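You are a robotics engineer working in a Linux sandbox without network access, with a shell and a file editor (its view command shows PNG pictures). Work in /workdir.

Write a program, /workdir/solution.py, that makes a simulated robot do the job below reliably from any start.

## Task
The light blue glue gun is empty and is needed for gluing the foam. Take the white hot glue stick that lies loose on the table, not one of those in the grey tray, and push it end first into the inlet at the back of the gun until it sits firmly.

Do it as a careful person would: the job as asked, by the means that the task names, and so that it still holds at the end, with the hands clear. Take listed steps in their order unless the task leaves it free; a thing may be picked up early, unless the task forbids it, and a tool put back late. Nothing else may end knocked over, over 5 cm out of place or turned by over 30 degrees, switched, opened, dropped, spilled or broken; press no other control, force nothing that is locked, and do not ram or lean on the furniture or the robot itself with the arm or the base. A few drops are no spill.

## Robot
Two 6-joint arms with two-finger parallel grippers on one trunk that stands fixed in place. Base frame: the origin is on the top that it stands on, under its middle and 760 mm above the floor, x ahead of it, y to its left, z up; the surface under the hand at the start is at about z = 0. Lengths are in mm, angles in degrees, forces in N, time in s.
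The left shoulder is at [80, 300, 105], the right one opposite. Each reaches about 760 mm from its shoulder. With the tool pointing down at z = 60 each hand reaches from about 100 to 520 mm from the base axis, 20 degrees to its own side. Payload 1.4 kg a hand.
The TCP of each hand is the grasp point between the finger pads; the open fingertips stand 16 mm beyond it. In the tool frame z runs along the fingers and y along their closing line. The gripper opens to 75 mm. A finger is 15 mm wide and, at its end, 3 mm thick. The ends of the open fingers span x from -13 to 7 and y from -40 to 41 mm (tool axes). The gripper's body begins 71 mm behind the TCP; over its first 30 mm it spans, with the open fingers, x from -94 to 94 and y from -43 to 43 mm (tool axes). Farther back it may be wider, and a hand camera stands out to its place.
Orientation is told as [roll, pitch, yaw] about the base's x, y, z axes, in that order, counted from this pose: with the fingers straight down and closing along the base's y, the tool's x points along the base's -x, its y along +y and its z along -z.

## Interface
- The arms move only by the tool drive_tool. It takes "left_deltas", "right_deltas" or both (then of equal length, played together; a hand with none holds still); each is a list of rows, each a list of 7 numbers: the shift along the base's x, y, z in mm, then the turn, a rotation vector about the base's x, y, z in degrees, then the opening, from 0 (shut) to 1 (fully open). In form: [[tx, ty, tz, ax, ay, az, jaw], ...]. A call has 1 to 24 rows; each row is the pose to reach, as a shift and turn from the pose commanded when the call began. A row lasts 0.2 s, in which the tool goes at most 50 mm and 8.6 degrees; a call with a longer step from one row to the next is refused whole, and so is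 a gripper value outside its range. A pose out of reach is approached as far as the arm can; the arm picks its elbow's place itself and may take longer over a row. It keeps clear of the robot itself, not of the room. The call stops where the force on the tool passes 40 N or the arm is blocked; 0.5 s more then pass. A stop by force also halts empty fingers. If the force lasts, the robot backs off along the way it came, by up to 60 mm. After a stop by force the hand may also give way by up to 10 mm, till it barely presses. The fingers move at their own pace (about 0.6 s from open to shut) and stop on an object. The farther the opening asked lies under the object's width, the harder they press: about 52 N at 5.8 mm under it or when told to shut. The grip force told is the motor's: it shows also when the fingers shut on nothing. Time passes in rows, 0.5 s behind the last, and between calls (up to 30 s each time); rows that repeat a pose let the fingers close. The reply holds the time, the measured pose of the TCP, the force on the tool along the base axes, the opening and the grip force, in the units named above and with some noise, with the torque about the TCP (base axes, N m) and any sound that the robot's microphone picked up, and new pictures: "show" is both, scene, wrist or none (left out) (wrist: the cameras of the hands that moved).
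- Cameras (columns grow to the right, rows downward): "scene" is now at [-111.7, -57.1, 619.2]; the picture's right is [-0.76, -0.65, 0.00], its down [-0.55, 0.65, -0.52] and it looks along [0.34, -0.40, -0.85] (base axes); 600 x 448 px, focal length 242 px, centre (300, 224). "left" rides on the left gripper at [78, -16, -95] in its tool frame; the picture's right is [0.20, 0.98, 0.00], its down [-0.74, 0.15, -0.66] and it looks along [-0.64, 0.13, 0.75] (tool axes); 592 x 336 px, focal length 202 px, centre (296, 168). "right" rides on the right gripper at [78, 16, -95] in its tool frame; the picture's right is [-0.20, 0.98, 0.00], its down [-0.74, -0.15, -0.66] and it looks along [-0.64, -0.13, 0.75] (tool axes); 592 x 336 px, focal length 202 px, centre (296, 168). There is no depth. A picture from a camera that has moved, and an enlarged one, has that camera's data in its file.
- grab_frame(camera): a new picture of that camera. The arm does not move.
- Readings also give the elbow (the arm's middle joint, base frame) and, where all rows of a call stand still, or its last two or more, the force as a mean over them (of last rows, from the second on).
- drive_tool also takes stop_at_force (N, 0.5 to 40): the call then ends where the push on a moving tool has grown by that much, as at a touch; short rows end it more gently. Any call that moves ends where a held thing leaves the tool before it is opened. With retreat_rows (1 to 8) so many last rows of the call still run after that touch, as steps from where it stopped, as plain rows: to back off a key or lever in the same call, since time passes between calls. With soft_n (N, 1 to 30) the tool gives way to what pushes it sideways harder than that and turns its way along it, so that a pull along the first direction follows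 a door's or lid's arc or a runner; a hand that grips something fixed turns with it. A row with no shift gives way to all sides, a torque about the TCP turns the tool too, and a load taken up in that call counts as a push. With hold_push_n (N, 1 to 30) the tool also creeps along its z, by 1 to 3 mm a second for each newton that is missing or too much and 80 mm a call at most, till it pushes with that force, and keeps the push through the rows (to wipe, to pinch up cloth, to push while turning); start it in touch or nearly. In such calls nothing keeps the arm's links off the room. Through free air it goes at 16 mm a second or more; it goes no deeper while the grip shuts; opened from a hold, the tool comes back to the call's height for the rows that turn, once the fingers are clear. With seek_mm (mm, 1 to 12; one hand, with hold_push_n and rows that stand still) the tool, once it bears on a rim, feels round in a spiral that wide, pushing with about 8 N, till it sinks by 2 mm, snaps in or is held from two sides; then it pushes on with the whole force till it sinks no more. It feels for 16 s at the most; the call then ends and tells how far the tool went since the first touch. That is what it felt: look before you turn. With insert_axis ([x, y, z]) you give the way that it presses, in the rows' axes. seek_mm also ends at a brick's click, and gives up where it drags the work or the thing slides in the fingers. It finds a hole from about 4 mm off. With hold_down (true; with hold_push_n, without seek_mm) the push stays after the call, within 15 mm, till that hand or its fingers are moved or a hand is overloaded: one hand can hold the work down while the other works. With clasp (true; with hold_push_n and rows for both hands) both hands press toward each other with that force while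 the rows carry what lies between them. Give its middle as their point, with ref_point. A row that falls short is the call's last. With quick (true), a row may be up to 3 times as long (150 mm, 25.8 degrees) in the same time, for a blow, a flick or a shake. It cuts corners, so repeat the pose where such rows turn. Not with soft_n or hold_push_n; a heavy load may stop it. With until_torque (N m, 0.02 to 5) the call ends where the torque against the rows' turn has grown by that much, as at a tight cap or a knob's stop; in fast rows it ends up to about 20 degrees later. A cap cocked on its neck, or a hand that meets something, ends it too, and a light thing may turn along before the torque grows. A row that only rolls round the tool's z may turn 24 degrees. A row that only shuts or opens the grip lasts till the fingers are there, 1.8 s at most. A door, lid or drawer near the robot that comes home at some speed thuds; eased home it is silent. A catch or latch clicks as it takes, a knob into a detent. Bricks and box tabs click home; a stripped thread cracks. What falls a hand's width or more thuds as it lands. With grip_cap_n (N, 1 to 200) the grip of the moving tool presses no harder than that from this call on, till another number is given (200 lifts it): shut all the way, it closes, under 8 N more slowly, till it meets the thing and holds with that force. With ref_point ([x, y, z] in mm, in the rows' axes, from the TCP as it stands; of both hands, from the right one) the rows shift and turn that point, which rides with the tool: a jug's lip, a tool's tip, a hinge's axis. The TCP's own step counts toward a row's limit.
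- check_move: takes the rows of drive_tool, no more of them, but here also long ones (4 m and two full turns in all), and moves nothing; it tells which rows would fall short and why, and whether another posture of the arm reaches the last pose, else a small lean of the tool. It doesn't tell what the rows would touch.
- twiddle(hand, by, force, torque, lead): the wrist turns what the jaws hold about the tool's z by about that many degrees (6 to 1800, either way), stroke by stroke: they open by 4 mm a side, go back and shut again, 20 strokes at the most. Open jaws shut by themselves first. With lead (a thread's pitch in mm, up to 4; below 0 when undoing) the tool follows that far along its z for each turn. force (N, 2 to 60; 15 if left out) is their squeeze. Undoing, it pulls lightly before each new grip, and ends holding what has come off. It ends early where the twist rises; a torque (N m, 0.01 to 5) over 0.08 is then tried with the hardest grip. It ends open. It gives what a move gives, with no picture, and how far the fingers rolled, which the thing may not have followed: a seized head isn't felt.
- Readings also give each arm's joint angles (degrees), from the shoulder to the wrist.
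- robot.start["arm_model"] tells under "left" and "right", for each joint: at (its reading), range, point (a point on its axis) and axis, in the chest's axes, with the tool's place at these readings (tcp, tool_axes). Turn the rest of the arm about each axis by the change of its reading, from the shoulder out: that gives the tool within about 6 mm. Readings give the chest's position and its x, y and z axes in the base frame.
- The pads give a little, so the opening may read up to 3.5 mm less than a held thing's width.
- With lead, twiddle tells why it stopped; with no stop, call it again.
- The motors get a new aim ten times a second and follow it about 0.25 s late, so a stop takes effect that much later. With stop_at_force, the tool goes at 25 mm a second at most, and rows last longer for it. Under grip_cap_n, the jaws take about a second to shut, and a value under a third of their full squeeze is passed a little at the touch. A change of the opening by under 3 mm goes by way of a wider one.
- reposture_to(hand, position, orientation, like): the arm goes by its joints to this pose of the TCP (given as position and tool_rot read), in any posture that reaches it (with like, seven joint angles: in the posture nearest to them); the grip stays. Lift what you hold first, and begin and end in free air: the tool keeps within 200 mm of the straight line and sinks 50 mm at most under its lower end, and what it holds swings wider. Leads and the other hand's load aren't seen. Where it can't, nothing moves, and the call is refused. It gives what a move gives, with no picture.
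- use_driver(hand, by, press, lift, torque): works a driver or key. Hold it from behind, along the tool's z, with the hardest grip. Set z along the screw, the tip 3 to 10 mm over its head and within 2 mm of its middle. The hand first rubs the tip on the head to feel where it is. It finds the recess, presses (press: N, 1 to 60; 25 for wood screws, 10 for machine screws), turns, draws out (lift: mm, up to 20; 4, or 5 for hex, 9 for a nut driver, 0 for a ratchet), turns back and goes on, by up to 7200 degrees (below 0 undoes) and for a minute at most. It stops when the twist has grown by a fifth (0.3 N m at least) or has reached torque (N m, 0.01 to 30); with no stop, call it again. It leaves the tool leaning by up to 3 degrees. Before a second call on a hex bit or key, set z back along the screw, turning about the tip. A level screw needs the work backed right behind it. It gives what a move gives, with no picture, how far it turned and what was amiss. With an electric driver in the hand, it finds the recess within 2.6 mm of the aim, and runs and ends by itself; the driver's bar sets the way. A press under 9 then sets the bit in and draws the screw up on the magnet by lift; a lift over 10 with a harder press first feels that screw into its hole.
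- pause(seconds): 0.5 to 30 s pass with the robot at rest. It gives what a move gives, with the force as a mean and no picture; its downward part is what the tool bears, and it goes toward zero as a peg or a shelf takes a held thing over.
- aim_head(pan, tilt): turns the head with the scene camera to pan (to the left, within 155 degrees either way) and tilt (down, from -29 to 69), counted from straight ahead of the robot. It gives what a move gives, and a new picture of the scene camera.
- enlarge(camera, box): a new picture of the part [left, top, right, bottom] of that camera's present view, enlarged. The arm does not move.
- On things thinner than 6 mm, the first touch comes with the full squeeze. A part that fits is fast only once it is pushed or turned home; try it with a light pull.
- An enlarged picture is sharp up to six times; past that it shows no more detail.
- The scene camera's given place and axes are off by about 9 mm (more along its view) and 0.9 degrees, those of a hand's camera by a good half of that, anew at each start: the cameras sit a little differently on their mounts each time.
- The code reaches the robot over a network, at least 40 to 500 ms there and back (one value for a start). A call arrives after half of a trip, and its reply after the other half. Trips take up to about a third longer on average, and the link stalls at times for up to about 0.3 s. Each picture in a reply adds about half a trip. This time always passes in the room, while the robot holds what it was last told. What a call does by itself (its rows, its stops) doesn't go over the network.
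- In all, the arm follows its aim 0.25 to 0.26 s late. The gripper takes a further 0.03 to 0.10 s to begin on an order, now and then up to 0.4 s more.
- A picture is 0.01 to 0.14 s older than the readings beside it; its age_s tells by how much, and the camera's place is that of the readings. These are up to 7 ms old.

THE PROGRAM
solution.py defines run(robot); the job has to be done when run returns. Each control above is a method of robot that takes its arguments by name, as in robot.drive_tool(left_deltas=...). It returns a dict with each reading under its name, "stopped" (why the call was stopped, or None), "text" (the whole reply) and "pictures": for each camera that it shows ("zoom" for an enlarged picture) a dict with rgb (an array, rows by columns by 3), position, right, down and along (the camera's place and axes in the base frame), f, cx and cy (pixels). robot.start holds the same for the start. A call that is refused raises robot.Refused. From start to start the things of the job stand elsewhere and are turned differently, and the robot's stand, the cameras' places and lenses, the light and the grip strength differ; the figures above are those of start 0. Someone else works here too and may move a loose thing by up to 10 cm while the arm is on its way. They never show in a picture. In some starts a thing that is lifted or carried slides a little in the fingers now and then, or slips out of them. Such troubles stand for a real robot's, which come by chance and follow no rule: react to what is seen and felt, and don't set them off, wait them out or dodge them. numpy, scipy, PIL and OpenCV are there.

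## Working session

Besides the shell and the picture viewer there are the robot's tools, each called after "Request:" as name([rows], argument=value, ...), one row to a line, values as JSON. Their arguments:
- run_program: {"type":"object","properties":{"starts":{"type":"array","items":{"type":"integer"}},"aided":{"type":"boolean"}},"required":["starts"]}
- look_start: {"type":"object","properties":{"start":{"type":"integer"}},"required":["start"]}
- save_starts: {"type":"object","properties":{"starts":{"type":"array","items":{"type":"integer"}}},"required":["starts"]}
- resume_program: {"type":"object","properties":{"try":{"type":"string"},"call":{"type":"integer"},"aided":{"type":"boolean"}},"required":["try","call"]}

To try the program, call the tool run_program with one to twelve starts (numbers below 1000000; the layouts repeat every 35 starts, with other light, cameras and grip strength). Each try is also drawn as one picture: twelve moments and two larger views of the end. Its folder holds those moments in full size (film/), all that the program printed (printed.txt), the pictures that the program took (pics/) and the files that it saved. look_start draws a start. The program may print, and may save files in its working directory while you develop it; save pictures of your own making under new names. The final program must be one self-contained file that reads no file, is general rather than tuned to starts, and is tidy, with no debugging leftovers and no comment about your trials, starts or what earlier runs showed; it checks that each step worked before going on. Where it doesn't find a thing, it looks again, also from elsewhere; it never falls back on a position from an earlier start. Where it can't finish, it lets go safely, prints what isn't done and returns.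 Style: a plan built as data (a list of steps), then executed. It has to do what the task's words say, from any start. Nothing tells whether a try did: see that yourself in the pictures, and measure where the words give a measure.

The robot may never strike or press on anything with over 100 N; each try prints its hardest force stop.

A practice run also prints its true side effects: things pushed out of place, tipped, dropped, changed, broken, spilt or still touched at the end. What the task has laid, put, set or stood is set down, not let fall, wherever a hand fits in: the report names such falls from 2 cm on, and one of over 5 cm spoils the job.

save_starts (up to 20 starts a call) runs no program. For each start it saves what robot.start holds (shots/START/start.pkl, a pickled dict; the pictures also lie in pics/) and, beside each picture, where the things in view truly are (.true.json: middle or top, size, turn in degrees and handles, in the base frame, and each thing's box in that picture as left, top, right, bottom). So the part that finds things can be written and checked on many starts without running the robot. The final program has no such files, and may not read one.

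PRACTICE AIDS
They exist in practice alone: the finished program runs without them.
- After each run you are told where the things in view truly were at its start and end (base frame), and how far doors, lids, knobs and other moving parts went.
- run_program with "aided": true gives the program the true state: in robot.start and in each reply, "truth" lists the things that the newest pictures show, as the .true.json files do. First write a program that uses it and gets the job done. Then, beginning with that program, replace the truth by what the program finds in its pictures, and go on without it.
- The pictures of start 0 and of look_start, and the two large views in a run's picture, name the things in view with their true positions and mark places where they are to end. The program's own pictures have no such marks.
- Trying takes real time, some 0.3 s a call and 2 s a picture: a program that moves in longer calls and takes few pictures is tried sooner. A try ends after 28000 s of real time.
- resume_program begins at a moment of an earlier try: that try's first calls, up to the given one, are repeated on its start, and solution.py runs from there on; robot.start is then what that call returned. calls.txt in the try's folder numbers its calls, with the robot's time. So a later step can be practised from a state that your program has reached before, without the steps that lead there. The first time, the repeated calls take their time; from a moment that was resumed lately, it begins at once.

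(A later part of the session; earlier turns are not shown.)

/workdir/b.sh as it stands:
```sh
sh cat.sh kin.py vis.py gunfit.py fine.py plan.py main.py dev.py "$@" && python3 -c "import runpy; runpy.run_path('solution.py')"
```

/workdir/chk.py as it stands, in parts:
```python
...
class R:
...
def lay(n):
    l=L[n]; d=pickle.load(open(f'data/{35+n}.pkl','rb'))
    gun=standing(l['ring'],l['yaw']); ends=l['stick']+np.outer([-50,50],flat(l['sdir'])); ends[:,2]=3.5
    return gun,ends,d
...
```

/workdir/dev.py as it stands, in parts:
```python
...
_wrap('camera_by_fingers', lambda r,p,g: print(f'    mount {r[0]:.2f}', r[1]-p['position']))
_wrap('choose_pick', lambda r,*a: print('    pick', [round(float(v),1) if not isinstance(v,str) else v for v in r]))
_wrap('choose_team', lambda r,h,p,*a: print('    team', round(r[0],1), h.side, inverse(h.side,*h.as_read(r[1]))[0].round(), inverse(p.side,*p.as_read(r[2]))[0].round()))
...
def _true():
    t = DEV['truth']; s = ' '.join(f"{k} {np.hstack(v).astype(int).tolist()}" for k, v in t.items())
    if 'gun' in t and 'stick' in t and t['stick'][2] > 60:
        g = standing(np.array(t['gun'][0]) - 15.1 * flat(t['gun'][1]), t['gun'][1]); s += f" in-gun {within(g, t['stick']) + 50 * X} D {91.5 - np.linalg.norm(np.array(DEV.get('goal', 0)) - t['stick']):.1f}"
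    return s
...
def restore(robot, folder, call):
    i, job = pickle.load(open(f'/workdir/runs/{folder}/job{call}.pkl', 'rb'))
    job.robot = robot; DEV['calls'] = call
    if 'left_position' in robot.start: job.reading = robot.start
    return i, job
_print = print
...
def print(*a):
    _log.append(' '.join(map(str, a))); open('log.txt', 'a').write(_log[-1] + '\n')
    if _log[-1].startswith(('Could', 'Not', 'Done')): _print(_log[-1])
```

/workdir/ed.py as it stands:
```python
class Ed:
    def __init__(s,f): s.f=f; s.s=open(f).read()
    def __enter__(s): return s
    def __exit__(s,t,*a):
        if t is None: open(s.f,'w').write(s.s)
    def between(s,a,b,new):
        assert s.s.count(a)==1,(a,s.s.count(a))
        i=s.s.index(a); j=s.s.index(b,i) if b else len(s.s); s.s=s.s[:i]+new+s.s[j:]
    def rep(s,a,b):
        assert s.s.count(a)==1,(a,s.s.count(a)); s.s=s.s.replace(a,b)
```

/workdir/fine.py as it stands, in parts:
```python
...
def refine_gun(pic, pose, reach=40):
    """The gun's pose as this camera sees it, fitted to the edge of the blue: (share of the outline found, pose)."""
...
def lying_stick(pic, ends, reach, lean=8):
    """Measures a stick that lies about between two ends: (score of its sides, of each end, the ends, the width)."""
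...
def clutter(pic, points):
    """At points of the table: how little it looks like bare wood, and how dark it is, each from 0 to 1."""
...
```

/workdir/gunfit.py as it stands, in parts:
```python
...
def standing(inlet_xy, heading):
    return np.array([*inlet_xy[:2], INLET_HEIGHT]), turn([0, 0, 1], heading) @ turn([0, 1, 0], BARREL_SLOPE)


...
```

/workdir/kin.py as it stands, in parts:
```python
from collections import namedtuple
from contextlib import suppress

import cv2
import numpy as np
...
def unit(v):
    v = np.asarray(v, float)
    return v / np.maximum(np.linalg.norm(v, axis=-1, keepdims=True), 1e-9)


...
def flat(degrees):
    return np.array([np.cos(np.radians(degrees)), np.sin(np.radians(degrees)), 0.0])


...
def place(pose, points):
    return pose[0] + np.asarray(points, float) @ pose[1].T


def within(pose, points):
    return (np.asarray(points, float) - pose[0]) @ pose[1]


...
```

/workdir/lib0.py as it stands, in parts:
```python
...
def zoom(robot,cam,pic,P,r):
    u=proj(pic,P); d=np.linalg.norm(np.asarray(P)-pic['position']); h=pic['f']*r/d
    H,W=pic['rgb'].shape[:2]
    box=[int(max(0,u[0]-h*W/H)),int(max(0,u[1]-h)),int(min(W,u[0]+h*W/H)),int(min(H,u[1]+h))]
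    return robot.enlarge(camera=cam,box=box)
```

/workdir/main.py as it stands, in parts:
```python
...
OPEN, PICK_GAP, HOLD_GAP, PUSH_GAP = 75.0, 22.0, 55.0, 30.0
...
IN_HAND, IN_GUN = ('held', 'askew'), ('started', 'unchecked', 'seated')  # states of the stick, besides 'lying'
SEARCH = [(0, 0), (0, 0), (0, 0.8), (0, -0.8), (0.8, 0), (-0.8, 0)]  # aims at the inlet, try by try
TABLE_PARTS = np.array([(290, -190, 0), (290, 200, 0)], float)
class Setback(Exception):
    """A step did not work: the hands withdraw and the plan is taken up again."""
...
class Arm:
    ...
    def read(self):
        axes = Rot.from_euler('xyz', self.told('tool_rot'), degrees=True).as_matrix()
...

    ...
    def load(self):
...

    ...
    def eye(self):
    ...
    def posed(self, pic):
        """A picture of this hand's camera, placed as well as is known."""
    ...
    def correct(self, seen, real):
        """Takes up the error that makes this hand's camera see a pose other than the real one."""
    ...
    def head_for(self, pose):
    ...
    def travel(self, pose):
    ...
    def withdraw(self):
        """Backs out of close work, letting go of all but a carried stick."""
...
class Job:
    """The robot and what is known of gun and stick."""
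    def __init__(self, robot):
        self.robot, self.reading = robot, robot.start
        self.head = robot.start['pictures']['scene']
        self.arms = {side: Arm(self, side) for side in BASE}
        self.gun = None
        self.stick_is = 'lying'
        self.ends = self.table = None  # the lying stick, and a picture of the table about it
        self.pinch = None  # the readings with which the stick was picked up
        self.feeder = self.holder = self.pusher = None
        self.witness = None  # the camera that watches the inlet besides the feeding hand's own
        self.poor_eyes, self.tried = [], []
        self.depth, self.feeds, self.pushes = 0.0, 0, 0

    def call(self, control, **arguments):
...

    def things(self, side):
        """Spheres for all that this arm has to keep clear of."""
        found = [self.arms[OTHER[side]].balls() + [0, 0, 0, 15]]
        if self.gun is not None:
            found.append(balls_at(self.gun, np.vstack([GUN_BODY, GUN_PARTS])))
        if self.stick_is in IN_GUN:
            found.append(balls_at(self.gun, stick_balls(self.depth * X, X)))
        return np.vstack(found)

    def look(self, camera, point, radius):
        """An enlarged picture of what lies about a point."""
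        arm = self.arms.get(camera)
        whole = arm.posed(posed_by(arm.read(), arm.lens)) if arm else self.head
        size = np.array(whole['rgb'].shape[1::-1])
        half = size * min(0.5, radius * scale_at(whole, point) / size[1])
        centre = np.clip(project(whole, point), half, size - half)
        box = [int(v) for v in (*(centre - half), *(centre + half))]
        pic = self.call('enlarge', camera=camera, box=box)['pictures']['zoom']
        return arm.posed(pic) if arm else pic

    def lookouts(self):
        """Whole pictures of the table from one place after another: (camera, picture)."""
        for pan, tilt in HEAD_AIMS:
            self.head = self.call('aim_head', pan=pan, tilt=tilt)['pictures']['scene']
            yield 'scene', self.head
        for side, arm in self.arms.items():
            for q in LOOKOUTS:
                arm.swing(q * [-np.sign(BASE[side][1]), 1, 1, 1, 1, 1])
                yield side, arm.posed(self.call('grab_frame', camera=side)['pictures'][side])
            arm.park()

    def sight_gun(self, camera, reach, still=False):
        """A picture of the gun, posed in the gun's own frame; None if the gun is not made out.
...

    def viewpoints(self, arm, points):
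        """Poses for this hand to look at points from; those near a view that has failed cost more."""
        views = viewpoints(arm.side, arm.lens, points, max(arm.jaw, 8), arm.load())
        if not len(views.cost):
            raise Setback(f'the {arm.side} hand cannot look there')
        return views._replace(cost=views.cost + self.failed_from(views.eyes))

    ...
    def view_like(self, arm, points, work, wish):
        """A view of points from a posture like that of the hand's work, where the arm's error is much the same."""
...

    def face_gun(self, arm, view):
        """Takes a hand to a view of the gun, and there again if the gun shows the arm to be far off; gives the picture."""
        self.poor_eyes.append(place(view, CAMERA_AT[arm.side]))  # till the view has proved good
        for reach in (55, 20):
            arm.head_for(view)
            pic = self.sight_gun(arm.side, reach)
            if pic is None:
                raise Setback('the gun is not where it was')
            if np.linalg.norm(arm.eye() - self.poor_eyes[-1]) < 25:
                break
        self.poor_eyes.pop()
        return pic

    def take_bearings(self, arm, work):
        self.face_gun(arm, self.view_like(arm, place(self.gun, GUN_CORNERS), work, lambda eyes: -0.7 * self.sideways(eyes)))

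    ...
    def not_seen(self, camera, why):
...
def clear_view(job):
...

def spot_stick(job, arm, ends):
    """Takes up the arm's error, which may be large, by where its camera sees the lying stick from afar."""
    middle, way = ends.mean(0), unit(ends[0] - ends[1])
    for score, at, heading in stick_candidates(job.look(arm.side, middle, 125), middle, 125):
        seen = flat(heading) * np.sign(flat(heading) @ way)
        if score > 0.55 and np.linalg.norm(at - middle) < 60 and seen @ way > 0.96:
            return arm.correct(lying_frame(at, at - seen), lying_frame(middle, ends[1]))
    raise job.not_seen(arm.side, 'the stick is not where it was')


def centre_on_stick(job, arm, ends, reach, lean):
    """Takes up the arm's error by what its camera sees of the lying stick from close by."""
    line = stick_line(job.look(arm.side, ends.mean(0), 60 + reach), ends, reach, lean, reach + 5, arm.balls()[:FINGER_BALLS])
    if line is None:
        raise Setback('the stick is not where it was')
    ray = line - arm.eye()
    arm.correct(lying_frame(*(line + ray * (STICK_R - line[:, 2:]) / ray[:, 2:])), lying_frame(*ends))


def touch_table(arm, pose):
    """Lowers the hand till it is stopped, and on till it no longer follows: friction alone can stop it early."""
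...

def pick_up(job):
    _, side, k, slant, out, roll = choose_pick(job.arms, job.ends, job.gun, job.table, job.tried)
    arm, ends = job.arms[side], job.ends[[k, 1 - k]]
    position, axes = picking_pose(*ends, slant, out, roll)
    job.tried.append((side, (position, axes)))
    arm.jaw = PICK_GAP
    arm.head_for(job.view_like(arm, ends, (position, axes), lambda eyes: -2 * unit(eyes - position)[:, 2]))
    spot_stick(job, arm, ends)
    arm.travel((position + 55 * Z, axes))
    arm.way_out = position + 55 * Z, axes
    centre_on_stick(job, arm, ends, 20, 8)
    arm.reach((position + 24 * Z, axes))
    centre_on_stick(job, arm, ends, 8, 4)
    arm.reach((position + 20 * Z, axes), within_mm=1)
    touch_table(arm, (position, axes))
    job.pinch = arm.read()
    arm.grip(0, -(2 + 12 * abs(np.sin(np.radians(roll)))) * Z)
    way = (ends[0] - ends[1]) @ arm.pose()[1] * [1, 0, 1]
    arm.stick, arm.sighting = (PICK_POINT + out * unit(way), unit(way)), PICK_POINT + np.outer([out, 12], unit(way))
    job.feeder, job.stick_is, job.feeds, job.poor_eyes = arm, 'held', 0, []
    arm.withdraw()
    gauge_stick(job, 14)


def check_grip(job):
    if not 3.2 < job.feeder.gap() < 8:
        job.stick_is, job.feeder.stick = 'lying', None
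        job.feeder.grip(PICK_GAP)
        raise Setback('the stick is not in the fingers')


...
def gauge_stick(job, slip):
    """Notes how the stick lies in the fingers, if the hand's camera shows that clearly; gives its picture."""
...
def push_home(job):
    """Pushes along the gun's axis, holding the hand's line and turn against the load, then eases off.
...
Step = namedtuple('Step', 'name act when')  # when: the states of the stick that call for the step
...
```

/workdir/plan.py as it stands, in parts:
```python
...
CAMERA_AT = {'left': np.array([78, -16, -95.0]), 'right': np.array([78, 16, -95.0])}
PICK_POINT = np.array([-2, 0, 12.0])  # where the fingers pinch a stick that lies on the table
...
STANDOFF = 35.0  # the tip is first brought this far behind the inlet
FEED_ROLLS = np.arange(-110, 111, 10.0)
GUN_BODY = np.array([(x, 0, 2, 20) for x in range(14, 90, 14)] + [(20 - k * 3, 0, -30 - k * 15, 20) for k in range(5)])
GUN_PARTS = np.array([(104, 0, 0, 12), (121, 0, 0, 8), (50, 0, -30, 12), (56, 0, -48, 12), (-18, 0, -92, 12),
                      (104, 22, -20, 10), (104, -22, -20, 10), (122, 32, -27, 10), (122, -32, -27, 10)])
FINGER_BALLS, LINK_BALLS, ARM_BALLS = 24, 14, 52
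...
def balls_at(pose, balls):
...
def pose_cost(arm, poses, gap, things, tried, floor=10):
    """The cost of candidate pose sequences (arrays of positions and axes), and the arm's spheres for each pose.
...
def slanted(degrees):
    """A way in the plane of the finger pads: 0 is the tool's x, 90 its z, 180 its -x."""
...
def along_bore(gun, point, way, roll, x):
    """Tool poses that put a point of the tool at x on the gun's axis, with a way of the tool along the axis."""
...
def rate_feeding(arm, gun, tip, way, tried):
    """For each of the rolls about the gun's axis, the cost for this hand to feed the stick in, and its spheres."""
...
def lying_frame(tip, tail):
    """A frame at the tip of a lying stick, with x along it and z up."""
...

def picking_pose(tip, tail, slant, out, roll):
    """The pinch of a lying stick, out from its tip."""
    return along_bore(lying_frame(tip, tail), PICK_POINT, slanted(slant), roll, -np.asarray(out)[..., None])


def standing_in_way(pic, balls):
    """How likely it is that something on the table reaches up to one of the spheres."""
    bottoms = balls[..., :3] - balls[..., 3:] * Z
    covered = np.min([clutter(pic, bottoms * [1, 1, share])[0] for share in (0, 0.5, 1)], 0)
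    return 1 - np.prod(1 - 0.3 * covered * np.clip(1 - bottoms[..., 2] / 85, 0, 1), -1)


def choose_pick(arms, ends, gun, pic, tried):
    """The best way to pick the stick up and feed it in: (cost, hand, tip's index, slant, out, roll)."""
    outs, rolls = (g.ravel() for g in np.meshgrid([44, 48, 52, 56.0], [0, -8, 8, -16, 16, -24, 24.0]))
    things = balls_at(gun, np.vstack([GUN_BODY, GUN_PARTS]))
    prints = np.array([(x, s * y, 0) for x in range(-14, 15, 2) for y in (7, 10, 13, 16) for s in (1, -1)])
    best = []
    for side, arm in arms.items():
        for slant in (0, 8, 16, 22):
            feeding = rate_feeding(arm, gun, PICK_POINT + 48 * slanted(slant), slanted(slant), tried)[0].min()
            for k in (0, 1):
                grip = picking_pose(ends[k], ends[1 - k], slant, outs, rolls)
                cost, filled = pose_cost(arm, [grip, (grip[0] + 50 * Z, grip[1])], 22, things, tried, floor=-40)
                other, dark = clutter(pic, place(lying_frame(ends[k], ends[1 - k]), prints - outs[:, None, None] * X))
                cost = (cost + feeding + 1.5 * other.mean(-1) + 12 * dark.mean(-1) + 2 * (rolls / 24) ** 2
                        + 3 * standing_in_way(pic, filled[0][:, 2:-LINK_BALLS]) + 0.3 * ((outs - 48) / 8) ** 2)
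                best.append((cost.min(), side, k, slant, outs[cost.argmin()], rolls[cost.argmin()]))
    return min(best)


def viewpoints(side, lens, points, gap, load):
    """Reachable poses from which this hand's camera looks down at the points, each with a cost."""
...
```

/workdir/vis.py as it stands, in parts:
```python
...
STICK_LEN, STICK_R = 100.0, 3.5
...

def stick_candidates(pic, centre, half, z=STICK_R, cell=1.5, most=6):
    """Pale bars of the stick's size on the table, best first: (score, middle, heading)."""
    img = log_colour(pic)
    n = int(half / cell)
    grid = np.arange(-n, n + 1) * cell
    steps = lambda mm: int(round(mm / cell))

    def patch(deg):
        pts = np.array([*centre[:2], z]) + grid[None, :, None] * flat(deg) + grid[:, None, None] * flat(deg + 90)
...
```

```bash
cd /workdir && python3 - <<'E'
from ed import Ed
with Ed('vis.py') as e:
    e.rep("def stick_candidates(",'''def colour_gains(pic):
    """Gains for red, green and blue that take away a strong cast, judged by the robot's dark grey parts in view."""
    colour = np.log(cv2.GaussianBlur(pic['rgb'].astype(np.float32), (0, 0), 1.5) + 1).reshape(-1, 3)
    dark = colour[np.argsort(colour.sum(1))][len(colour) // 33:len(colour) // 8]
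    cast = np.median(dark - dark.mean(1, keepdims=True), 0) - [0.035, -0.015, -0.02]
    cast -= np.clip(cast, -0.025, 0.025)
    return np.exp(cast.max() - cast)


def stick_candidates(''')
with Ed('main.py') as e:
    e.rep("""        self.head = robot.start['pictures']['scene']
""","""        self.head = robot.start['pictures']['scene']
        self.gains = {camera: colour_gains(pic) for camera, pic in robot.start['pictures'].items()}
""")
    e.rep("""    def things(self, side):""",'''    def picture(self, camera, reply):
        """The picture in a reply, with its colours evened and its camera placed as well as is known."""
        pic = reply['pictures'].get('zoom') or reply['pictures'][camera]
        pic = {**pic, 'rgb': np.minimum(pic['rgb'] * self.gains[camera], 255).astype(np.uint8)}
        return self.arms[camera].posed(pic) if camera in self.arms else pic

    def things(self, side):''')
    e.rep("""        pic = self.call('enlarge', camera=camera, box=box)['pictures']['zoom']
        return arm.posed(pic) if arm else pic
""","""        return self.picture(camera, self.call('enlarge', camera=camera, box=box))
""")
    e.rep("self.head = self.call('aim_head', pan=pan, tilt=tilt)['pictures']['scene']","self.head = self.picture('scene', self.call('aim_head', pan=pan, tilt=tilt))")
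    e.rep("yield side, arm.posed(self.call('grab_frame', camera=side)['pictures'][side])","yield side, self.picture(side, self.call('grab_frame', camera=side))")
E
cat chk.py; cat > t.py <<'E'
from dv import *
from plan import *
g=colour_gains(load('runs/032_start87/pics/000_right.png')); print(g)
L=pickle.load(open('my/layouts.pkl','rb')); l=L[17]
for f in ('035','049'):
    p=load(glob.glob(f'runs/032_start87/pics/{int(f)+1:03d}*.png')[0] if glob.glob(f'runs/032_start87/pics/{int(f)+1:03d}*.png') else glob.glob(f'runs/032_start87/pics/{f}*.png')[0])
    p['rgb']=np.minimum(p['rgb']*g,255).astype(np.uint8)
    print(refine_gun(p,standing(l['ring'],l['yaw']),55)[0])
E
python3 t.py
```

```text
# offline check of the planners over all layouts
import sys,pickle,time
from main import *
np.set_printoptions(precision=1,suppress=True,linewidth=200)
L=pickle.load(open('my/layouts.pkl','rb'))
class R:
    def __init__(s,n): s.start=pickle.load(open(f'shots/{n}/start.pkl','rb'))
def lay(n):
    l=L[n]; d=pickle.load(open(f'data/{35+n}.pkl','rb'))
    gun=standing(l['ring'],l['yaw']); ends=l['stick']+np.outer([-50,50],flat(l['sdir'])); ends[:,2]=3.5
    return gun,ends,d
if __name__=='__main__':
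  for n in (map(int,sys.argv[1:]) if sys.argv[1:] else sorted(L,key=lambda n:L[n]['yaw'])):
    gun,ends,d=lay(n); pic=d['wide']; job=Job(R(n)); job.gun=gun; job.head=d['scene']
    r=choose_pick(job.arms,ends,gun,pic,[]); _,side,k,slant,out,roll=r
    arm=job.feeder=job.arms[side]; arm.stick=PICK_POINT+out*slanted(slant),slanted(slant)
    roll,view=choose_feeding(job); f=rate_feeding(arm,gun,*arm.stick,[])[0][list(FEED_ROLLS).index(roll)]
    e=job.head['position'] if view is None else place(view,CAMERA_AT[OTHER[side]]); own=place(along_bore(gun,*arm.stick,roll,-8),CAMERA_AT[side])
    A=list(job.arms.values()); t,h,p=min(((choose_team(h,p,holding_poses(gun),gun,26,[]),h,p) for h,p in (A,A[::-1])),key=lambda t:t[0][0])
    print('%2d %4d'%(n,L[n]['yaw']),'| pick %.1f'%r[0],r[1][0],*map(int,r[2:]),'| feed %.1f own %d'%(f,angle_about_bore(gun,own)),'hand' if view else 'HEAD','%d al %.2f'%(angle_about_bore(gun,e),unit(gun[0]-e)@gun[1][:,0]),'| team %.1f'%t[0],h.side[0],'%.0f %.0f'%(inverse(h.side,*t[1])[1],inverse(p.side,*t[2])[1]),flush=True)
[1.         1.30044834 1.65082014]
0.92
0.9137931034482759
```

```bash
cd /workdir; cat > t.py <<'E'
from chk import *
for n in (7,21,33,1,18,16,11,34):
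    gun,ends,d=lay(n); pic=d['wide']; job=Job(R(n)); job.gun=gun
    print('L',n,L[n]['ring'].round(),L[n]['yaw'],ends[:,:2].round().tolist())
    outs, rolls = (g.ravel() for g in np.meshgrid([44, 48, 52, 56.0], [0, -8, 8, -16, 16, -24, 24.0]))
    things = balls_at(gun, np.vstack([GUN_BODY, GUN_PARTS]))
    for side,arm in job.arms.items():
        row=[]
        for slant in (-16,-8,0,8,16,22):
            f=rate_feeding(arm, gun, PICK_POINT + 48 * slanted(slant), slanted(slant), [])[0].min()
            pk=[]
            for k in (0,1):
                grip = picking_pose(ends[k], ends[1 - k], slant, outs, rolls)
                c,_=pose_cost(arm, [grip, (grip[0] + 50 * Z, grip[1])], 22, things, [], floor=-40)
                pk.append((c+2*(rolls/24)**2).min())
            row.append('%d: f%.1f p%.1f/%.1f'%(slant,min(f,99),*np.minimum(pk,99)))
        if min(float(r.split('p')[1].split('/')[k]) for r in row for k in (0,1))<20: print('  ',side[0],'  '.join(row))
E
python3 t.py
```

```text
L 7 [ 224. -179.] 73.0 [[45.0, -154.0], [51.0, -54.0]]
   l -16: f0.0 p67.1/0.7  -8: f0.0 p69.6/0.5  0: f0.0 p74.6/1.9  8: f1.1 p82.9/15.3  16: f17.9 p96.9/57.9  22: f48.7 p99.0/69.6
   r -16: f43.7 p0.9/60.8  -8: f48.4 p0.8/54.3  0: f43.7 p1.1/49.7  8: f38.7 p4.5/40.0  16: f32.0 p11.8/35.5  22: f28.8 p17.5/34.3
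L 21 [247. -96.] 90.0 [[56.0, -128.0], [56.0, -28.0]]
   l -16: f0.0 p68.1/0.2  -8: f0.0 p72.2/0.2  0: f0.0 p78.1/0.3  8: f0.0 p86.4/2.2  16: f0.7 p98.0/20.0  22: f15.8 p99.0/50.6
   r -16: f47.8 p0.5/56.7  -8: f56.0 p1.2/57.3  0: f40.5 p3.0/58.3  8: f38.2 p6.2/59.8  16: f32.3 p10.9/60.6  22: f16.1 p14.6/59.2
L 33 [ 319. -265.] 83.0 [[132.0, -275.0], [132.0, -175.0]]
   r -16: f34.3 p1.9/6.3  -8: f3.4 p1.7/5.5  0: f1.2 p1.7/7.3  8: f0.3 p1.4/13.0  16: f0.0 p1.5/16.3  22: f0.0 p1.6/17.7
L 1 [ 267. -212.] 62.0 [[108.0, -155.0], [108.0, -55.0]]
   l -16: f0.0 p57.7/0.0  -8: f0.1 p60.1/0.0  0: f0.1 p63.3/0.5  8: f0.6 p67.6/8.3  16: f2.3 p73.0/36.6  22: f31.1 p78.0/45.0
   r -16: f41.7 p0.9/36.4  -8: f45.0 p0.1/33.6  0: f43.6 p0.0/30.6  8: f37.4 p0.0/27.4  16: f32.4 p0.2/23.9  22: f28.4 p0.7/21.5
L 18 [ 283. -209.] 64.0 [[120.0, -157.0], [120.0, -57.0]]
   l -16: f0.0 p55.5/0.0  -8: f0.1 p57.6/0.0  0: f0.1 p60.5/0.6  8: f0.2 p64.4/9.0  16: f2.4 p69.5/35.3  22: f34.2 p74.2/45.8
   r -16: f36.6 p0.5/33.0  -8: f35.9 p0.0/29.8  0: f45.2 p0.0/26.5  8: f37.5 p0.0/23.0  16: f30.4 p0.2/19.2  22: f26.9 p0.7/16.7
L 16 [ 300. -269.] 63.0 [[136.0, -215.0], [142.0, -115.0]]
   l -16: f0.1 p51.2/0.0  -8: f0.2 p53.0/1.5  0: f0.7 p55.6/21.6  8: f20.1 p59.1/55.1  16: f62.0 p63.9/97.2  22: f99.0 p68.4/99.0
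   r -16: f49.0 p2.5/19.7  -8: f43.7 p1.7/14.3  0: f35.6 p0.9/8.7  8: f26.9 p0.3/5.0  16: f17.1 p0.1/4.6  22: f2.5 p0.4/6.4
L 11 [ 307. -256.] 175.0 [[228.0, -444.0], [328.0, -444.0]]
   r -16: f0.0 p0.9/53.4  -8: f0.0 p0.8/46.5  0: f0.0 p0.7/40.0  8: f0.0 p0.6/34.8  16: f0.0 p0.7/29.7  22: f0.0 p1.2/24.2
L 34 [ 282. -184.] -168.0 [[339.0, -409.0], [269.0, -339.0]]
   r -16: f0.0 p25.7/0.0  -8: f0.0 p22.9/0.0  0: f0.0 p20.2/0.0  8: f0.0 p17.6/0.1  16: f0.0 p15.2/1.1  22: f0.0 p13.6/3.2
```

```bash
cd /workdir && cat > t.py <<'E'
from dv import *
from plan import *
import re
L=pickle.load(open('my/layouts.pkl','rb'))
for d in sorted(glob.glob('runs/032*')):
    n=int(d.split('start')[1]); log=open(d+'/log.txt').read()
    calls=[int(c) for c in re.findall(r'== pick the stick up \(call (\d+)',log)][:1]
    z=re.findall(r'grip \w+ 0 [\d.]+ at \[ *(\S+) +(\S+) +([-\d.]+)',log)[:1]
    for c in calls:
        f=[f for f in sorted(glob.glob(d+'/pics/*zoom.png')) if int(f.split('/')[-1][:3])>c+1][0]
        p=load(f); mid=np.array([*L[n%35]['stick'][:2],3.5])
        s,at,h=stick_candidates(p,mid,125)[0]
        ends=at+np.outer([-50,50],flat(h)); sides,tips,e,w=lying_stick(p,ends,16)
        l=np.linalg.norm(e[1]-e[0])
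        print(n,f'{s:.2f} sides {sides:.2f}',tips.round(2),f'len {l:.1f} w {w:.1f} along {(e.mean(0)-at)@flat(h):.1f} h {p["position"][2]:.0f} dz {p["position"][2]*(100/l-1):.1f}','grip z',z and z[0][2])
E
python3 t.py
```

```text
71 1.00 sides 1.00 [0.87 0.92] len 102.5 w 7.1 along -1.0 h 209 dz -5.0 grip z 19.3
73 1.01 sides 1.00 [0.92 0.95] len 102.1 w 7.3 along -1.7 h 215 dz -4.4 grip z 20.6
77 0.96 sides 1.00 [0.83 0.96] len 112.7 w 7.6 along -11.3 h 210 dz -23.7 grip z []
78 1.00 sides 1.00 [0.84 0.93] len 105.3 w 7.3 along -1.1 h 239 dz -11.9 grip z 15.2
80 1.00 sides 1.00 [0.61 0.9 ] len 91.1 w 7.2 along 0.4 h 241 dz 23.6 grip z 20.8
81 0.88 sides 1.00 [0.88 0.92] len 101.0 w 7.5 along -1.4 h 246 dz -2.4 grip z 15.7
82 1.00 sides 1.00 [0.79 0.94] len 100.5 w 6.8 along -2.7 h 207 dz -1.1 grip z 21.
83 1.01 sides 1.00 [0.96 0.93] len 101.8 w 7.1 along 1.0 h 188 dz -3.3 grip z 18.7
85 1.00 sides 0.99 [0.87 0.91] len 105.3 w 7.5 along -0.9 h 253 dz -12.8 grip z 15.4
86 0.99 sides 0.99 [0.82 0.8 ] len 109.3 w 7.2 along -2.9 h 206 dz -17.5 grip z 15.1
87 0.98 sides 1.00 [0.88 0.87] len 111.2 w 7.9 along -10.5 h 207 dz -20.8 grip z 21.3
88 0.99 sides 0.99 [0.84 0.81] len 105.6 w 7.2 along -0.5 h 225 dz -11.8 grip z 21.8
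```

```bash
cd /workdir && python3 - <<'E'
from ed import Ed
with Ed('plan.py') as e:
    e.between("def choose_pick(","def viewpoints(",'''def choose_pick(arms, ends, gun, pic, tried):
    """The best way to pick the stick up and feed it in: (cost, hand, the ends with the tip first, pose)."""
    outs, rolls = (g.ravel() for g in np.meshgrid([44, 48, 52, 56.0], [0, -8, 8, -16, 16, -24, 24.0]))
    things = balls_at(gun, np.vstack([GUN_BODY, GUN_PARTS]))
    prints = np.array([(x, s * y, 0) for x in range(-14, 15, 2) for y in (7, 10, 13, 16) for s in (1, -1)])
    best = []
    for arm, slant in product(arms, PICK_SLANTS):
        feeding = rate_feeding(arm, gun, PICK_POINT + 48 * slanted(slant), slanted(slant), tried)[0].min()
        for line in (ends, ends[::-1]):
            frame = lying_frame(*line)
            grip = along_bore(frame, PICK_POINT, slanted(slant), rolls, -outs[:, None])
            cost, filled = pose_cost(arm, [grip, (grip[0] + 50 * Z, grip[1])], 22, things, tried, floor=-40)
            other, dark = clutter(pic, place(frame, prints - outs[:, None, None] * X))
            cost += feeding + 1.5 * other.mean(-1) + 12 * dark.mean(-1) + 3 * standing_in_way(pic, filled[0][:, 2:-LINK_BALLS])
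            cost += 2 * (rolls / 24) ** 2 + 0.3 * ((outs - 48) / 8) ** 2 + 0.3 * (slant / 16) ** 2
            best.append((cost.min(), arm, line, tuple(v[cost.argmin()] for v in grip)))
    return min(best, key=lambda each: each[0])


''')
    e.between("def picking_pose(","def standing_in_way(","")
    e.rep("FEED_ROLLS = np.arange(-110, 111, 10.0)\n","PICK_SLANTS, FEED_ROLLS = (-16, -8, 0, 8, 16, 22), np.arange(-110, 111, 10.0)\n")
with Ed('kin.py') as e:
    e.rep("from contextlib import suppress\n","from contextlib import suppress\nfrom itertools import product\n")
with Ed('main.py') as e:
    e.between("def spot_stick(","def centre_on_stick(",'''def spot_stick(job, arm, ends):
    """Takes up the arm's error, which may be large, by where its camera sees the lying stick from afar."""
    middle, way = ends.mean(0), unit(ends[0] - ends[1])
    pic = job.look(arm.side, middle, 125)
    for score, at, heading in stick_candidates(pic, middle, 125):
        seen = flat(heading) * np.sign(flat(heading) @ way)
        if score > 0.55 and np.linalg.norm(at - middle) < 65 and seen @ way > 0.96:
            _, tips, line, _ = lying_stick(pic, at + np.outer([0.5, -0.5], STICK_LEN * seen), 16)
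            at = line.mean(0) if tips.min() > 0.5 else at
            return arm.correct(lying_frame(at, at - seen), lying_frame(middle, ends[1]))
    raise job.not_seen(arm.side, 'the stick is not where it was')


''')
    e.between("def pick_up(job):","def check_grip(",'''def pick_up(job):
    """Pinches the stick near its middle; the pose is chosen anew once the arm's error is known."""
    _, arm, ends, pose = choose_pick(job.arms.values(), job.ends, job.gun, job.table, job.tried)
    arm.jaw = PICK_GAP
    view = job.view_like(arm, ends, pose, lambda eyes: -2 * unit(eyes - pose[0])[:, 2])
    with job.trying(arm, view):
        arm.head_for(view)
        spot_stick(job, arm, ends)
    _, _, ends, (position, axes) = choose_pick([arm], ends, job.gun, job.table, job.tried)
    job.tried.append((arm.side, (position, axes)))
    arm.travel((position + 50 * Z, axes))
    arm.way_out = position + 50 * Z, axes
    centre_on_stick(job, arm, ends, 20, 8)
    arm.reach((position + 24 * Z, axes))
    centre_on_stick(job, arm, ends, 8, 4)
    arm.reach((position + 20 * Z, axes), within_mm=1)
    touch_table(arm, (position, axes))
    job.pinch = arm.read()
    arm.grip(0, -(2 + 12 * abs(axes[2, 1])) * Z)
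    way = unit((ends[0] - ends[1]) @ arm.pose()[1] * [1, 0, 1])
    out = (within((position, axes), ends[0]) - PICK_POINT) @ way
    arm.stick, arm.sighting = (PICK_POINT + out * way, way), PICK_POINT + np.outer([out, 12], way)
    job.feeder, job.stick_is, job.feeds, job.poor_eyes = arm, 'held', 0, []
    arm.withdraw()
    gauge_stick(job, 14)


''')
    e.rep("    raise job.not_seen(arm.side, 'the stick is not where it was')\n","    raise Setback('the stick is not where it was')\n")
    e.between("    def face_gun(self, arm, view):","    def take_bearings(",'''    @contextmanager
    def trying(self, arm, view):
        """Marks a view as poor unless what is done with it works."""
        self.poor_eyes.append(place(view, CAMERA_AT[arm.side]))
        yield
        self.poor_eyes.pop()

    def face_gun(self, arm, view):
        """Takes a hand to a view of the gun, and there again if the gun shows the arm to be far off; gives the picture."""
        with self.trying(arm, view):
            for reach in (55, 20):
                arm.head_for(view)
                pic = self.sight_gun(arm.side, reach)
                if pic is None:
                    raise Setback('the gun is not where it was')
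                if np.linalg.norm(arm.eye() - place(view, CAMERA_AT[arm.side])) < 25:
                    break
        return pic

''')
with Ed('kin.py') as e:
    e.rep("from contextlib import suppress\n","from contextlib import contextmanager, suppress\n")
with Ed('dev.py') as e:
    e.rep("""print('    pick', [round(float(v),1) if not isinstance(v,str) else v for v in r]))""",
    """print('    pick', round(float(r[0]),1), r[1].side[0], round(float(np.degrees(np.arcsin(unit(r[2][0]-r[2][1])@r[3][1][:,2])))), round(float(np.linalg.norm(r[2][0]-place(r[3],PICK_POINT)))), round(float(np.degrees(np.arcsin(r[3][1][2,1]))))))""")
with Ed('chk.py') as e:
    e.rep("r=choose_pick(job.arms,ends,gun,pic,[]); _,side,k,slant,out,roll=r","r=choose_pick(job.arms.values(),ends,gun,pic,[]); side=r[1].side; slant=np.degrees(np.arcsin(unit(r[2][0]-r[2][1])@r[3][1][:,2])); out=np.linalg.norm(r[2][0]-place(r[3],PICK_POINT)); r=(r[0],side,round(slant),round(out),round(np.degrees(np.arcsin(r[3][1][2,1]))))")
E
sh b.sh; for s in 73 85 86; do echo "-- $s"; awk '/== line it up/{f=1} f{print} /== let go of it/{if(f) exit}' runs/032_start$s/log.txt | grep -E "view|stick off|creep|Could" | sed -E 's/ (gun|stick) \[-?[0-9]+, [^]]*\]//g; s/ +/ /g; s/\[ /[/g; s/ D .*//' | cut -c1-110; grep -B12 "== let go of it" runs/032_start$s/log.txt | grep "^    tip" | sed -E 's/ +/ /g; s/gun.*//' | tr '\n' ' '; grep view runs/032_start$s/log.txt | grep -v == | uniq; done
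```

```text
-- 73
 stick off 5.9 tip [-35.7 5.7 -0.2] way [0.4 -0.2] in-gun [-35.4 4.7 4.7]
 stick off 4.0 tip [-13.8 -1. 3.8] way [-0.2 0.8] in-gun [-14.6 -1. 4.9]
 stick off 0.8 tip [-9. 0.1 -0.6] way [-0.1 0.1] in-gun [-9.5 -0.7 1.3]
 stick off 0.9 tip [-5.5 0.5 -0.8] way [-0.2 0. ] in-gun [-5.9 -0.3 1.4]
 creep [2.8 4. ] [2.8 -0.1 -0.8] in-gun [1.2 0.5 1.6]
 stick off 2.6 tip [-6.3 -2.2 3.4] way [-0.3 -1.2] in-gun [-7.4 -1.1 5.3]
 stick off 0.1 tip [-6.3 -2.3 3.5] way [-0.3 -1.2] in-gun [-7.4 -1.1 5.3]
 creep [3.6 4.3] [3.6 -0.6 -1.1] in-gun [1.7 1.5 0.8]
 stick off 1.6 tip [-4.5 -1.5 0.5] way [0.1 -0.5] in-gun [-5. -1.1 2. ]
 creep [3.4 4.1] [3.4 -0.1 0.7] in-gun [1.7 1.5 0.8]
 stick off 0.6 tip [-4.7 0.4 2.8] way [0.5 0.5] in-gun [-5.7 -0.1 2.8]
 creep [3.8 4.9] [3.8 -0.1 -1.1] in-gun [2.1 1.4 -1.4]
 stick off 0.2 tip [-5.7 0.1 -0.2] way [0.2 0.4] in-gun [-6.2 -0.4 -0. ]
 creep [4.3 4. ] [4.3 0.5 -0.6] in-gun [2.6 2.6 -1.1]
 stick off 1.1 tip [-5.6 1. 1.4] way [-0.2 0.1] in-gun [-6.6 -0.3 2.1]
 creep [2.7 4. ] [2.7 -1.3 -0.2] in-gun [2.4 -0.4 0. ]
Could not feed it in: the stick did not enter the inlet.
== clear the view (call 154, t 184.2, real 293) in-gun [-4.8 -2. 3.5]
 view -30.0 [('hand', -69, 0.73)]
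 view -30.0 [('hand', -69, 0.73)]
 stick off 4.2 tip [-34.7 -0.3 3.6] way [1.1 1.7] in-gun [-34.7 -2. 1.5]
 stick off 1.1 tip [-16.3 1.4 0.6] way [1. -0.4] in-gun [-16.4 0.2 -0.1]
 stick off 0.1 tip [-10.9 -0.3 0.3] way [-0.1 0. ] in-gun [-9.4 0. -1.1]
 stick off 0.1 tip [-4.5 -0.5 -0.1] way [0.5 -0.1] in-gun [-2.9 -0.2 -1.4]
 creep [9.4 1.5] [9.4 0.6 -0.2] in-gun [9.3 0.4 -1.1]
 creep [26.6 1.7] [26.6 0.4 -0.2] in-gun [27.4 0.8 -0.3]
 tip [16.8 0.4 0. ]   tip [22.3 0.6 -0.1]   tip [25. 0.5 -0.2]   tip [26.8 0.5 -0.1]      view -80.0 [('hand', -4, 0.34)]
    view -30.0 [('hand', -69, 0.73)]
-- 85
 stick off 8.4 tip [-32.4 -0.8 8. ] way [0.8 3. ] in-gun [-34.8 -1.7 2.7]
 stick off 3.8 tip [-17.8 -3. 0. ] way [-1.3 0.5] in-gun [-17.7 0. -2.2]
 stick off 0.7 tip [-10.2 0.7 0.5] way [-0.4 0.3] in-gun [-11.2 1.5 -1.2]
 stick off 0.6 tip [-4.4 0.3 -1.6] way [-0.1 -0.3] in-gun [-4.9 0.7 -2.8]
 creep [6.7 3.8] [6.7 -0.2 0.2] in-gun [4.7 -0.5 -0.7]
 stick off 1.7 tip [-4.8 0.1 -0.3] way [1.2 -0.5] in-gun [-6. -1.3 -1.2]
 creep [3.2 3.5] [3.2 -0.1 -0.4] in-gun [0.2 -2. -2.8]
 stick off 0.2 tip [-4.8 2. 0.4] way [0.8 0.1] in-gun [-6.2 0.7 -1.3]
 creep [3.2 4.4] [3.2 0.1 -1. ] in-gun [0.1 -1. -2.9]
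 stick off 0.4 tip [-4. 0. -0.9] way [0.3 0.3] in-gun [-5.7 -0.4 -3.4]
 creep [3.3 4.6] [3.3 0.6 -0.9] in-gun [0.6 0. -3.7]
 stick off 0.6 tip [-6.1 -0.7 0.3] way [0.4 0.2] in-gun [-7.5 -0.4 -1. ]
 creep [9.5 0.1] [9.5 1. 0.1] in-gun [7.2 0.5 -2.6]
 creep [26.2 2.6] [26.2 1.3 0.4] in-gun [23.9 0.8 -1.7]
 tip [17.8 0.6 0.4]   tip [22.1 0.7 0.6]   tip [24. 1.7 -0.2]   tip [26.1 1.6 0.3]      view 10.0 [('hand', -80, 0.66)]
-- 86
 stick off 7.2 tip [-33.9 -6.7 -3.2] way [-5.2 -0.3] in-gun [-32.1 -2. 0.9]
 stick off 4.3 tip [-14.5 2. 4.5] way [0.9 0.5] in-gun [-14.9 1.7 4.7]
 stick off 0.6 tip [-11.4 -1.2 -0.4] way [-0.2 -0.5] in-gun [-11.4 -0.5 -0.1]
 stick off 0.4 tip [-6. -1.4 0.8] way [-0.2 -0.4] in-gun [-5.5 -0.9 1.7]
 creep [4.1 3.7] [4.1 -0.3 0.1] in-gun [2. -1.8 -0.3]
 stick off 1.1 tip [-3.1 0.6 0.3] way [0. 0.4] in-gun [-3.4 0.4 -0.5]
 creep [10.4 1.2] [10.4 -0.1 0.3] in-gun [8.1 -1.3 0.5]
 creep [26.5 0.5] [26.5 0.6 1.4] in-gun [23.4 -2.1 -0.8]
 tip [13.1 0.5 0.3]   tip [17.9 -0.3 1.1]   tip [23.4 -0.8 0.6]   tip [26.3 0.6 1.3]      view -60.0 [('hand', -5, -0.1)]
    view -50.0 [('hand', -2, -0.1)]
```

```bash
cd /workdir && grep -E "== push the stick|^    push" runs/032_start82/log.txt | sed -E 's/ +/ /g' | cut -c1-120; cat > x1.py <<'E'
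def run(robot):
    global PUSH_FORCE
    import re
    call=int(re.findall(r'== push the stick home \(call (\d+)',open('/workdir/runs/032_start82/log.txt').read())[0])
    i, job = restore(robot, '032_start82', call)
    job.gains={c:np.ones(3) for c in ('scene','left','right')}
    PUSH_FORCE=8.0
    push_home(job); clear_view(job); job.look('scene',job.gun[0],150)
    _print(_true()[-8:])
E
python3 - <<'E'
from ed import Ed
with Ed('main.py') as e:
    e.rep("SEARCH = [(0, 0), (0, 0), (0, 0.8), (0, -0.8), (0.8, 0), (-0.8, 0)]","SEARCH = [(0, 0), (0, 0), (1, 0), (0, -1), (-1, 0), (0, 1)]")
E
sh b.sh x1.py
```

```text
== push the stick home (call 107, t 151.8, real 214) gun [296, -121, 54, 55, 1] stick [278, -148, 105] in-gun [29.5 -0.7
 push [-56.2 0.7 -2.2] F [-3.6 0.9 1.7] H [45.7 -0.3 6. ] 5.9
 push [-52.9 0.4 -1.3] F [-5.7 0.3 -0.3] H [45.8 -1. 6.1] 5.8
 push [-48.6 -0.4 -0.6] F [-8. 2.4 0.5] H [46.9 -2.1 6.8] 5.8
 push [-45.7 -1.2 -0.2] F [-9.7 2.2 1.5] H [47.7 -2.4 7. ] 5.8
 push [-41.7 -2.2 -0.9] F [-14. 4.4 4.6] H [48.2 -3.1 7.6] 5.8
 push [-40.1 -4.6 -1.3] F [-19. 6.3 5.9] H [48.9 -4.6 7.9] 5.8
 push [-39.1 -5.1 -0.7] F [-19.8 4.7 3.9] H [49.3 -5.3 8.2] 5.9
 push [-38.6 -5.6 -0.9] F [-21.3 4.8 5.3] H [49.5 -5.5 8.3] 5.9
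 push [-38.2 -6. -0.8] F [-22.7 7.2 7. ] H [49.7 -5.6 8.3] 5.9
 push [-37.7 -6.1 -0.6] F [-23.1 7.4 6.1] H [49.7 -5.5 8.2] 5.9
 push [-36.7 -4.9 0. ] F [-23.4 6.1 8.2] H [50. -5.7 8.4] 5.9
 push [-36.4 -5.5 0.3] F [-28.4 5.6 5.6] H [50.2 -5.8 8.4] 5.9
 push [-48.6 0.7 -0.9] F [ 2.9 -0.3 2.2] H [45.7 -0.3 6.7] 5.9
```

```bash
cd /workdir && sed -i 's/PUSH_FORCE=8.0/PUSH_FORCE=3.0/' x1.py && sh b.sh x1.py
```

```text
(no output)
```

Request:
resume_program(try="runs/032_start82", call=107, aided=true)

```text
start 82: the program ran to its end; ended at 184 s after 20 calls; force stops 0; side effects: glue stick was not pressed home; picture: runs/033_start82/film.png
truly, at the start (base frame, mm): glue gun inlet top [305.0, -107.0, 69.0], turned -97.0 degrees; bamboo board middle [361.0, 334.0, 8.0], turned -97.0 degrees; glue gun cord middle [348.0, -295.0, 6.0]; felt pen middle [301.0, 287.0, 21.0], turned -37.0 degrees; card fence middle [300.0, 350.0, 16.0], turned -126.0 degrees; glue gun plug middle [558.0, -320.0, 45.0], turned -90.0 degrees; foam crumb middle [508.0, 202.0, 3.0], turned -75.0 degrees; pen cap middle [254.0, 224.0, 22.0], turned -37.0 degrees; long foam slab middle [565.0, 320.0, 11.0], turned -96.0 degrees; glue gun middle [294.0, -122.0, 53.0], turned 55.0 degrees; glue gun trigger middle [299.0, -115.0, 29.0], turned to -0.0 degrees (shut 0.0, open 24.0); card offcut middle [438.0, 95.0, 0.0], turned -70.0 degrees; small foam block middle [538.0, 135.0, 11.0], turned -81.0 degrees; card offcut middle [410.0, 86.0, 0.0], turned 0.0 degrees; pen cap middle [540.0, -117.0, 10.0], turned 179.0 degrees; socket switch middle [637.0, -320.0, 38.0], turned to -11.0 degrees (shut -11.0, open 11.0)
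truly, at the end (base frame, mm): hot glue stick middle [122.0, -209.0, 4.0], turned 174.0 degrees; glue gun inlet top [317.0, -89.0, 69.0], turned -97.0 degrees; glue gun middle [306.0, -104.0, 53.0], turned 56.0 degrees; felt pen middle [301.0, 287.0, 21.0], turned -37.0 degrees; glue gun cord middle [349.0, -291.0, 6.0]; pen cap middle [254.0, 224.0, 22.0], turned -37.0 degrees; card fence middle [300.0, 350.0, 16.0], turned -126.0 degrees; glue gun trigger middle [311.0, -98.0, 29.0], turned to -0.0 degrees (shut 0.0, open 24.0)
truly, parts that move: glue gun trigger turns from 0 (shut) to 24 (open) degrees: -0 at the start, -0 to -0 on the way, -0 at the end; socket switch turns from -11 (shut) to 11 (open) degrees: -11 at the start, -11 to -11 on the way, -11 at the end
-209, 4]
```

```bash
cd /workdir && cat > x1.py <<'E'
PUSH_TRAVEL=8.5
PLAN=PLAN[:-1]+[Step('end',lambda job:(job.sight_gun('scene',10),print('  depth 0 0',_true()),setattr(job,'stick_is','seated')),('unchecked',))]
E
sh b.sh x1.py
```

```text
(no output)
```

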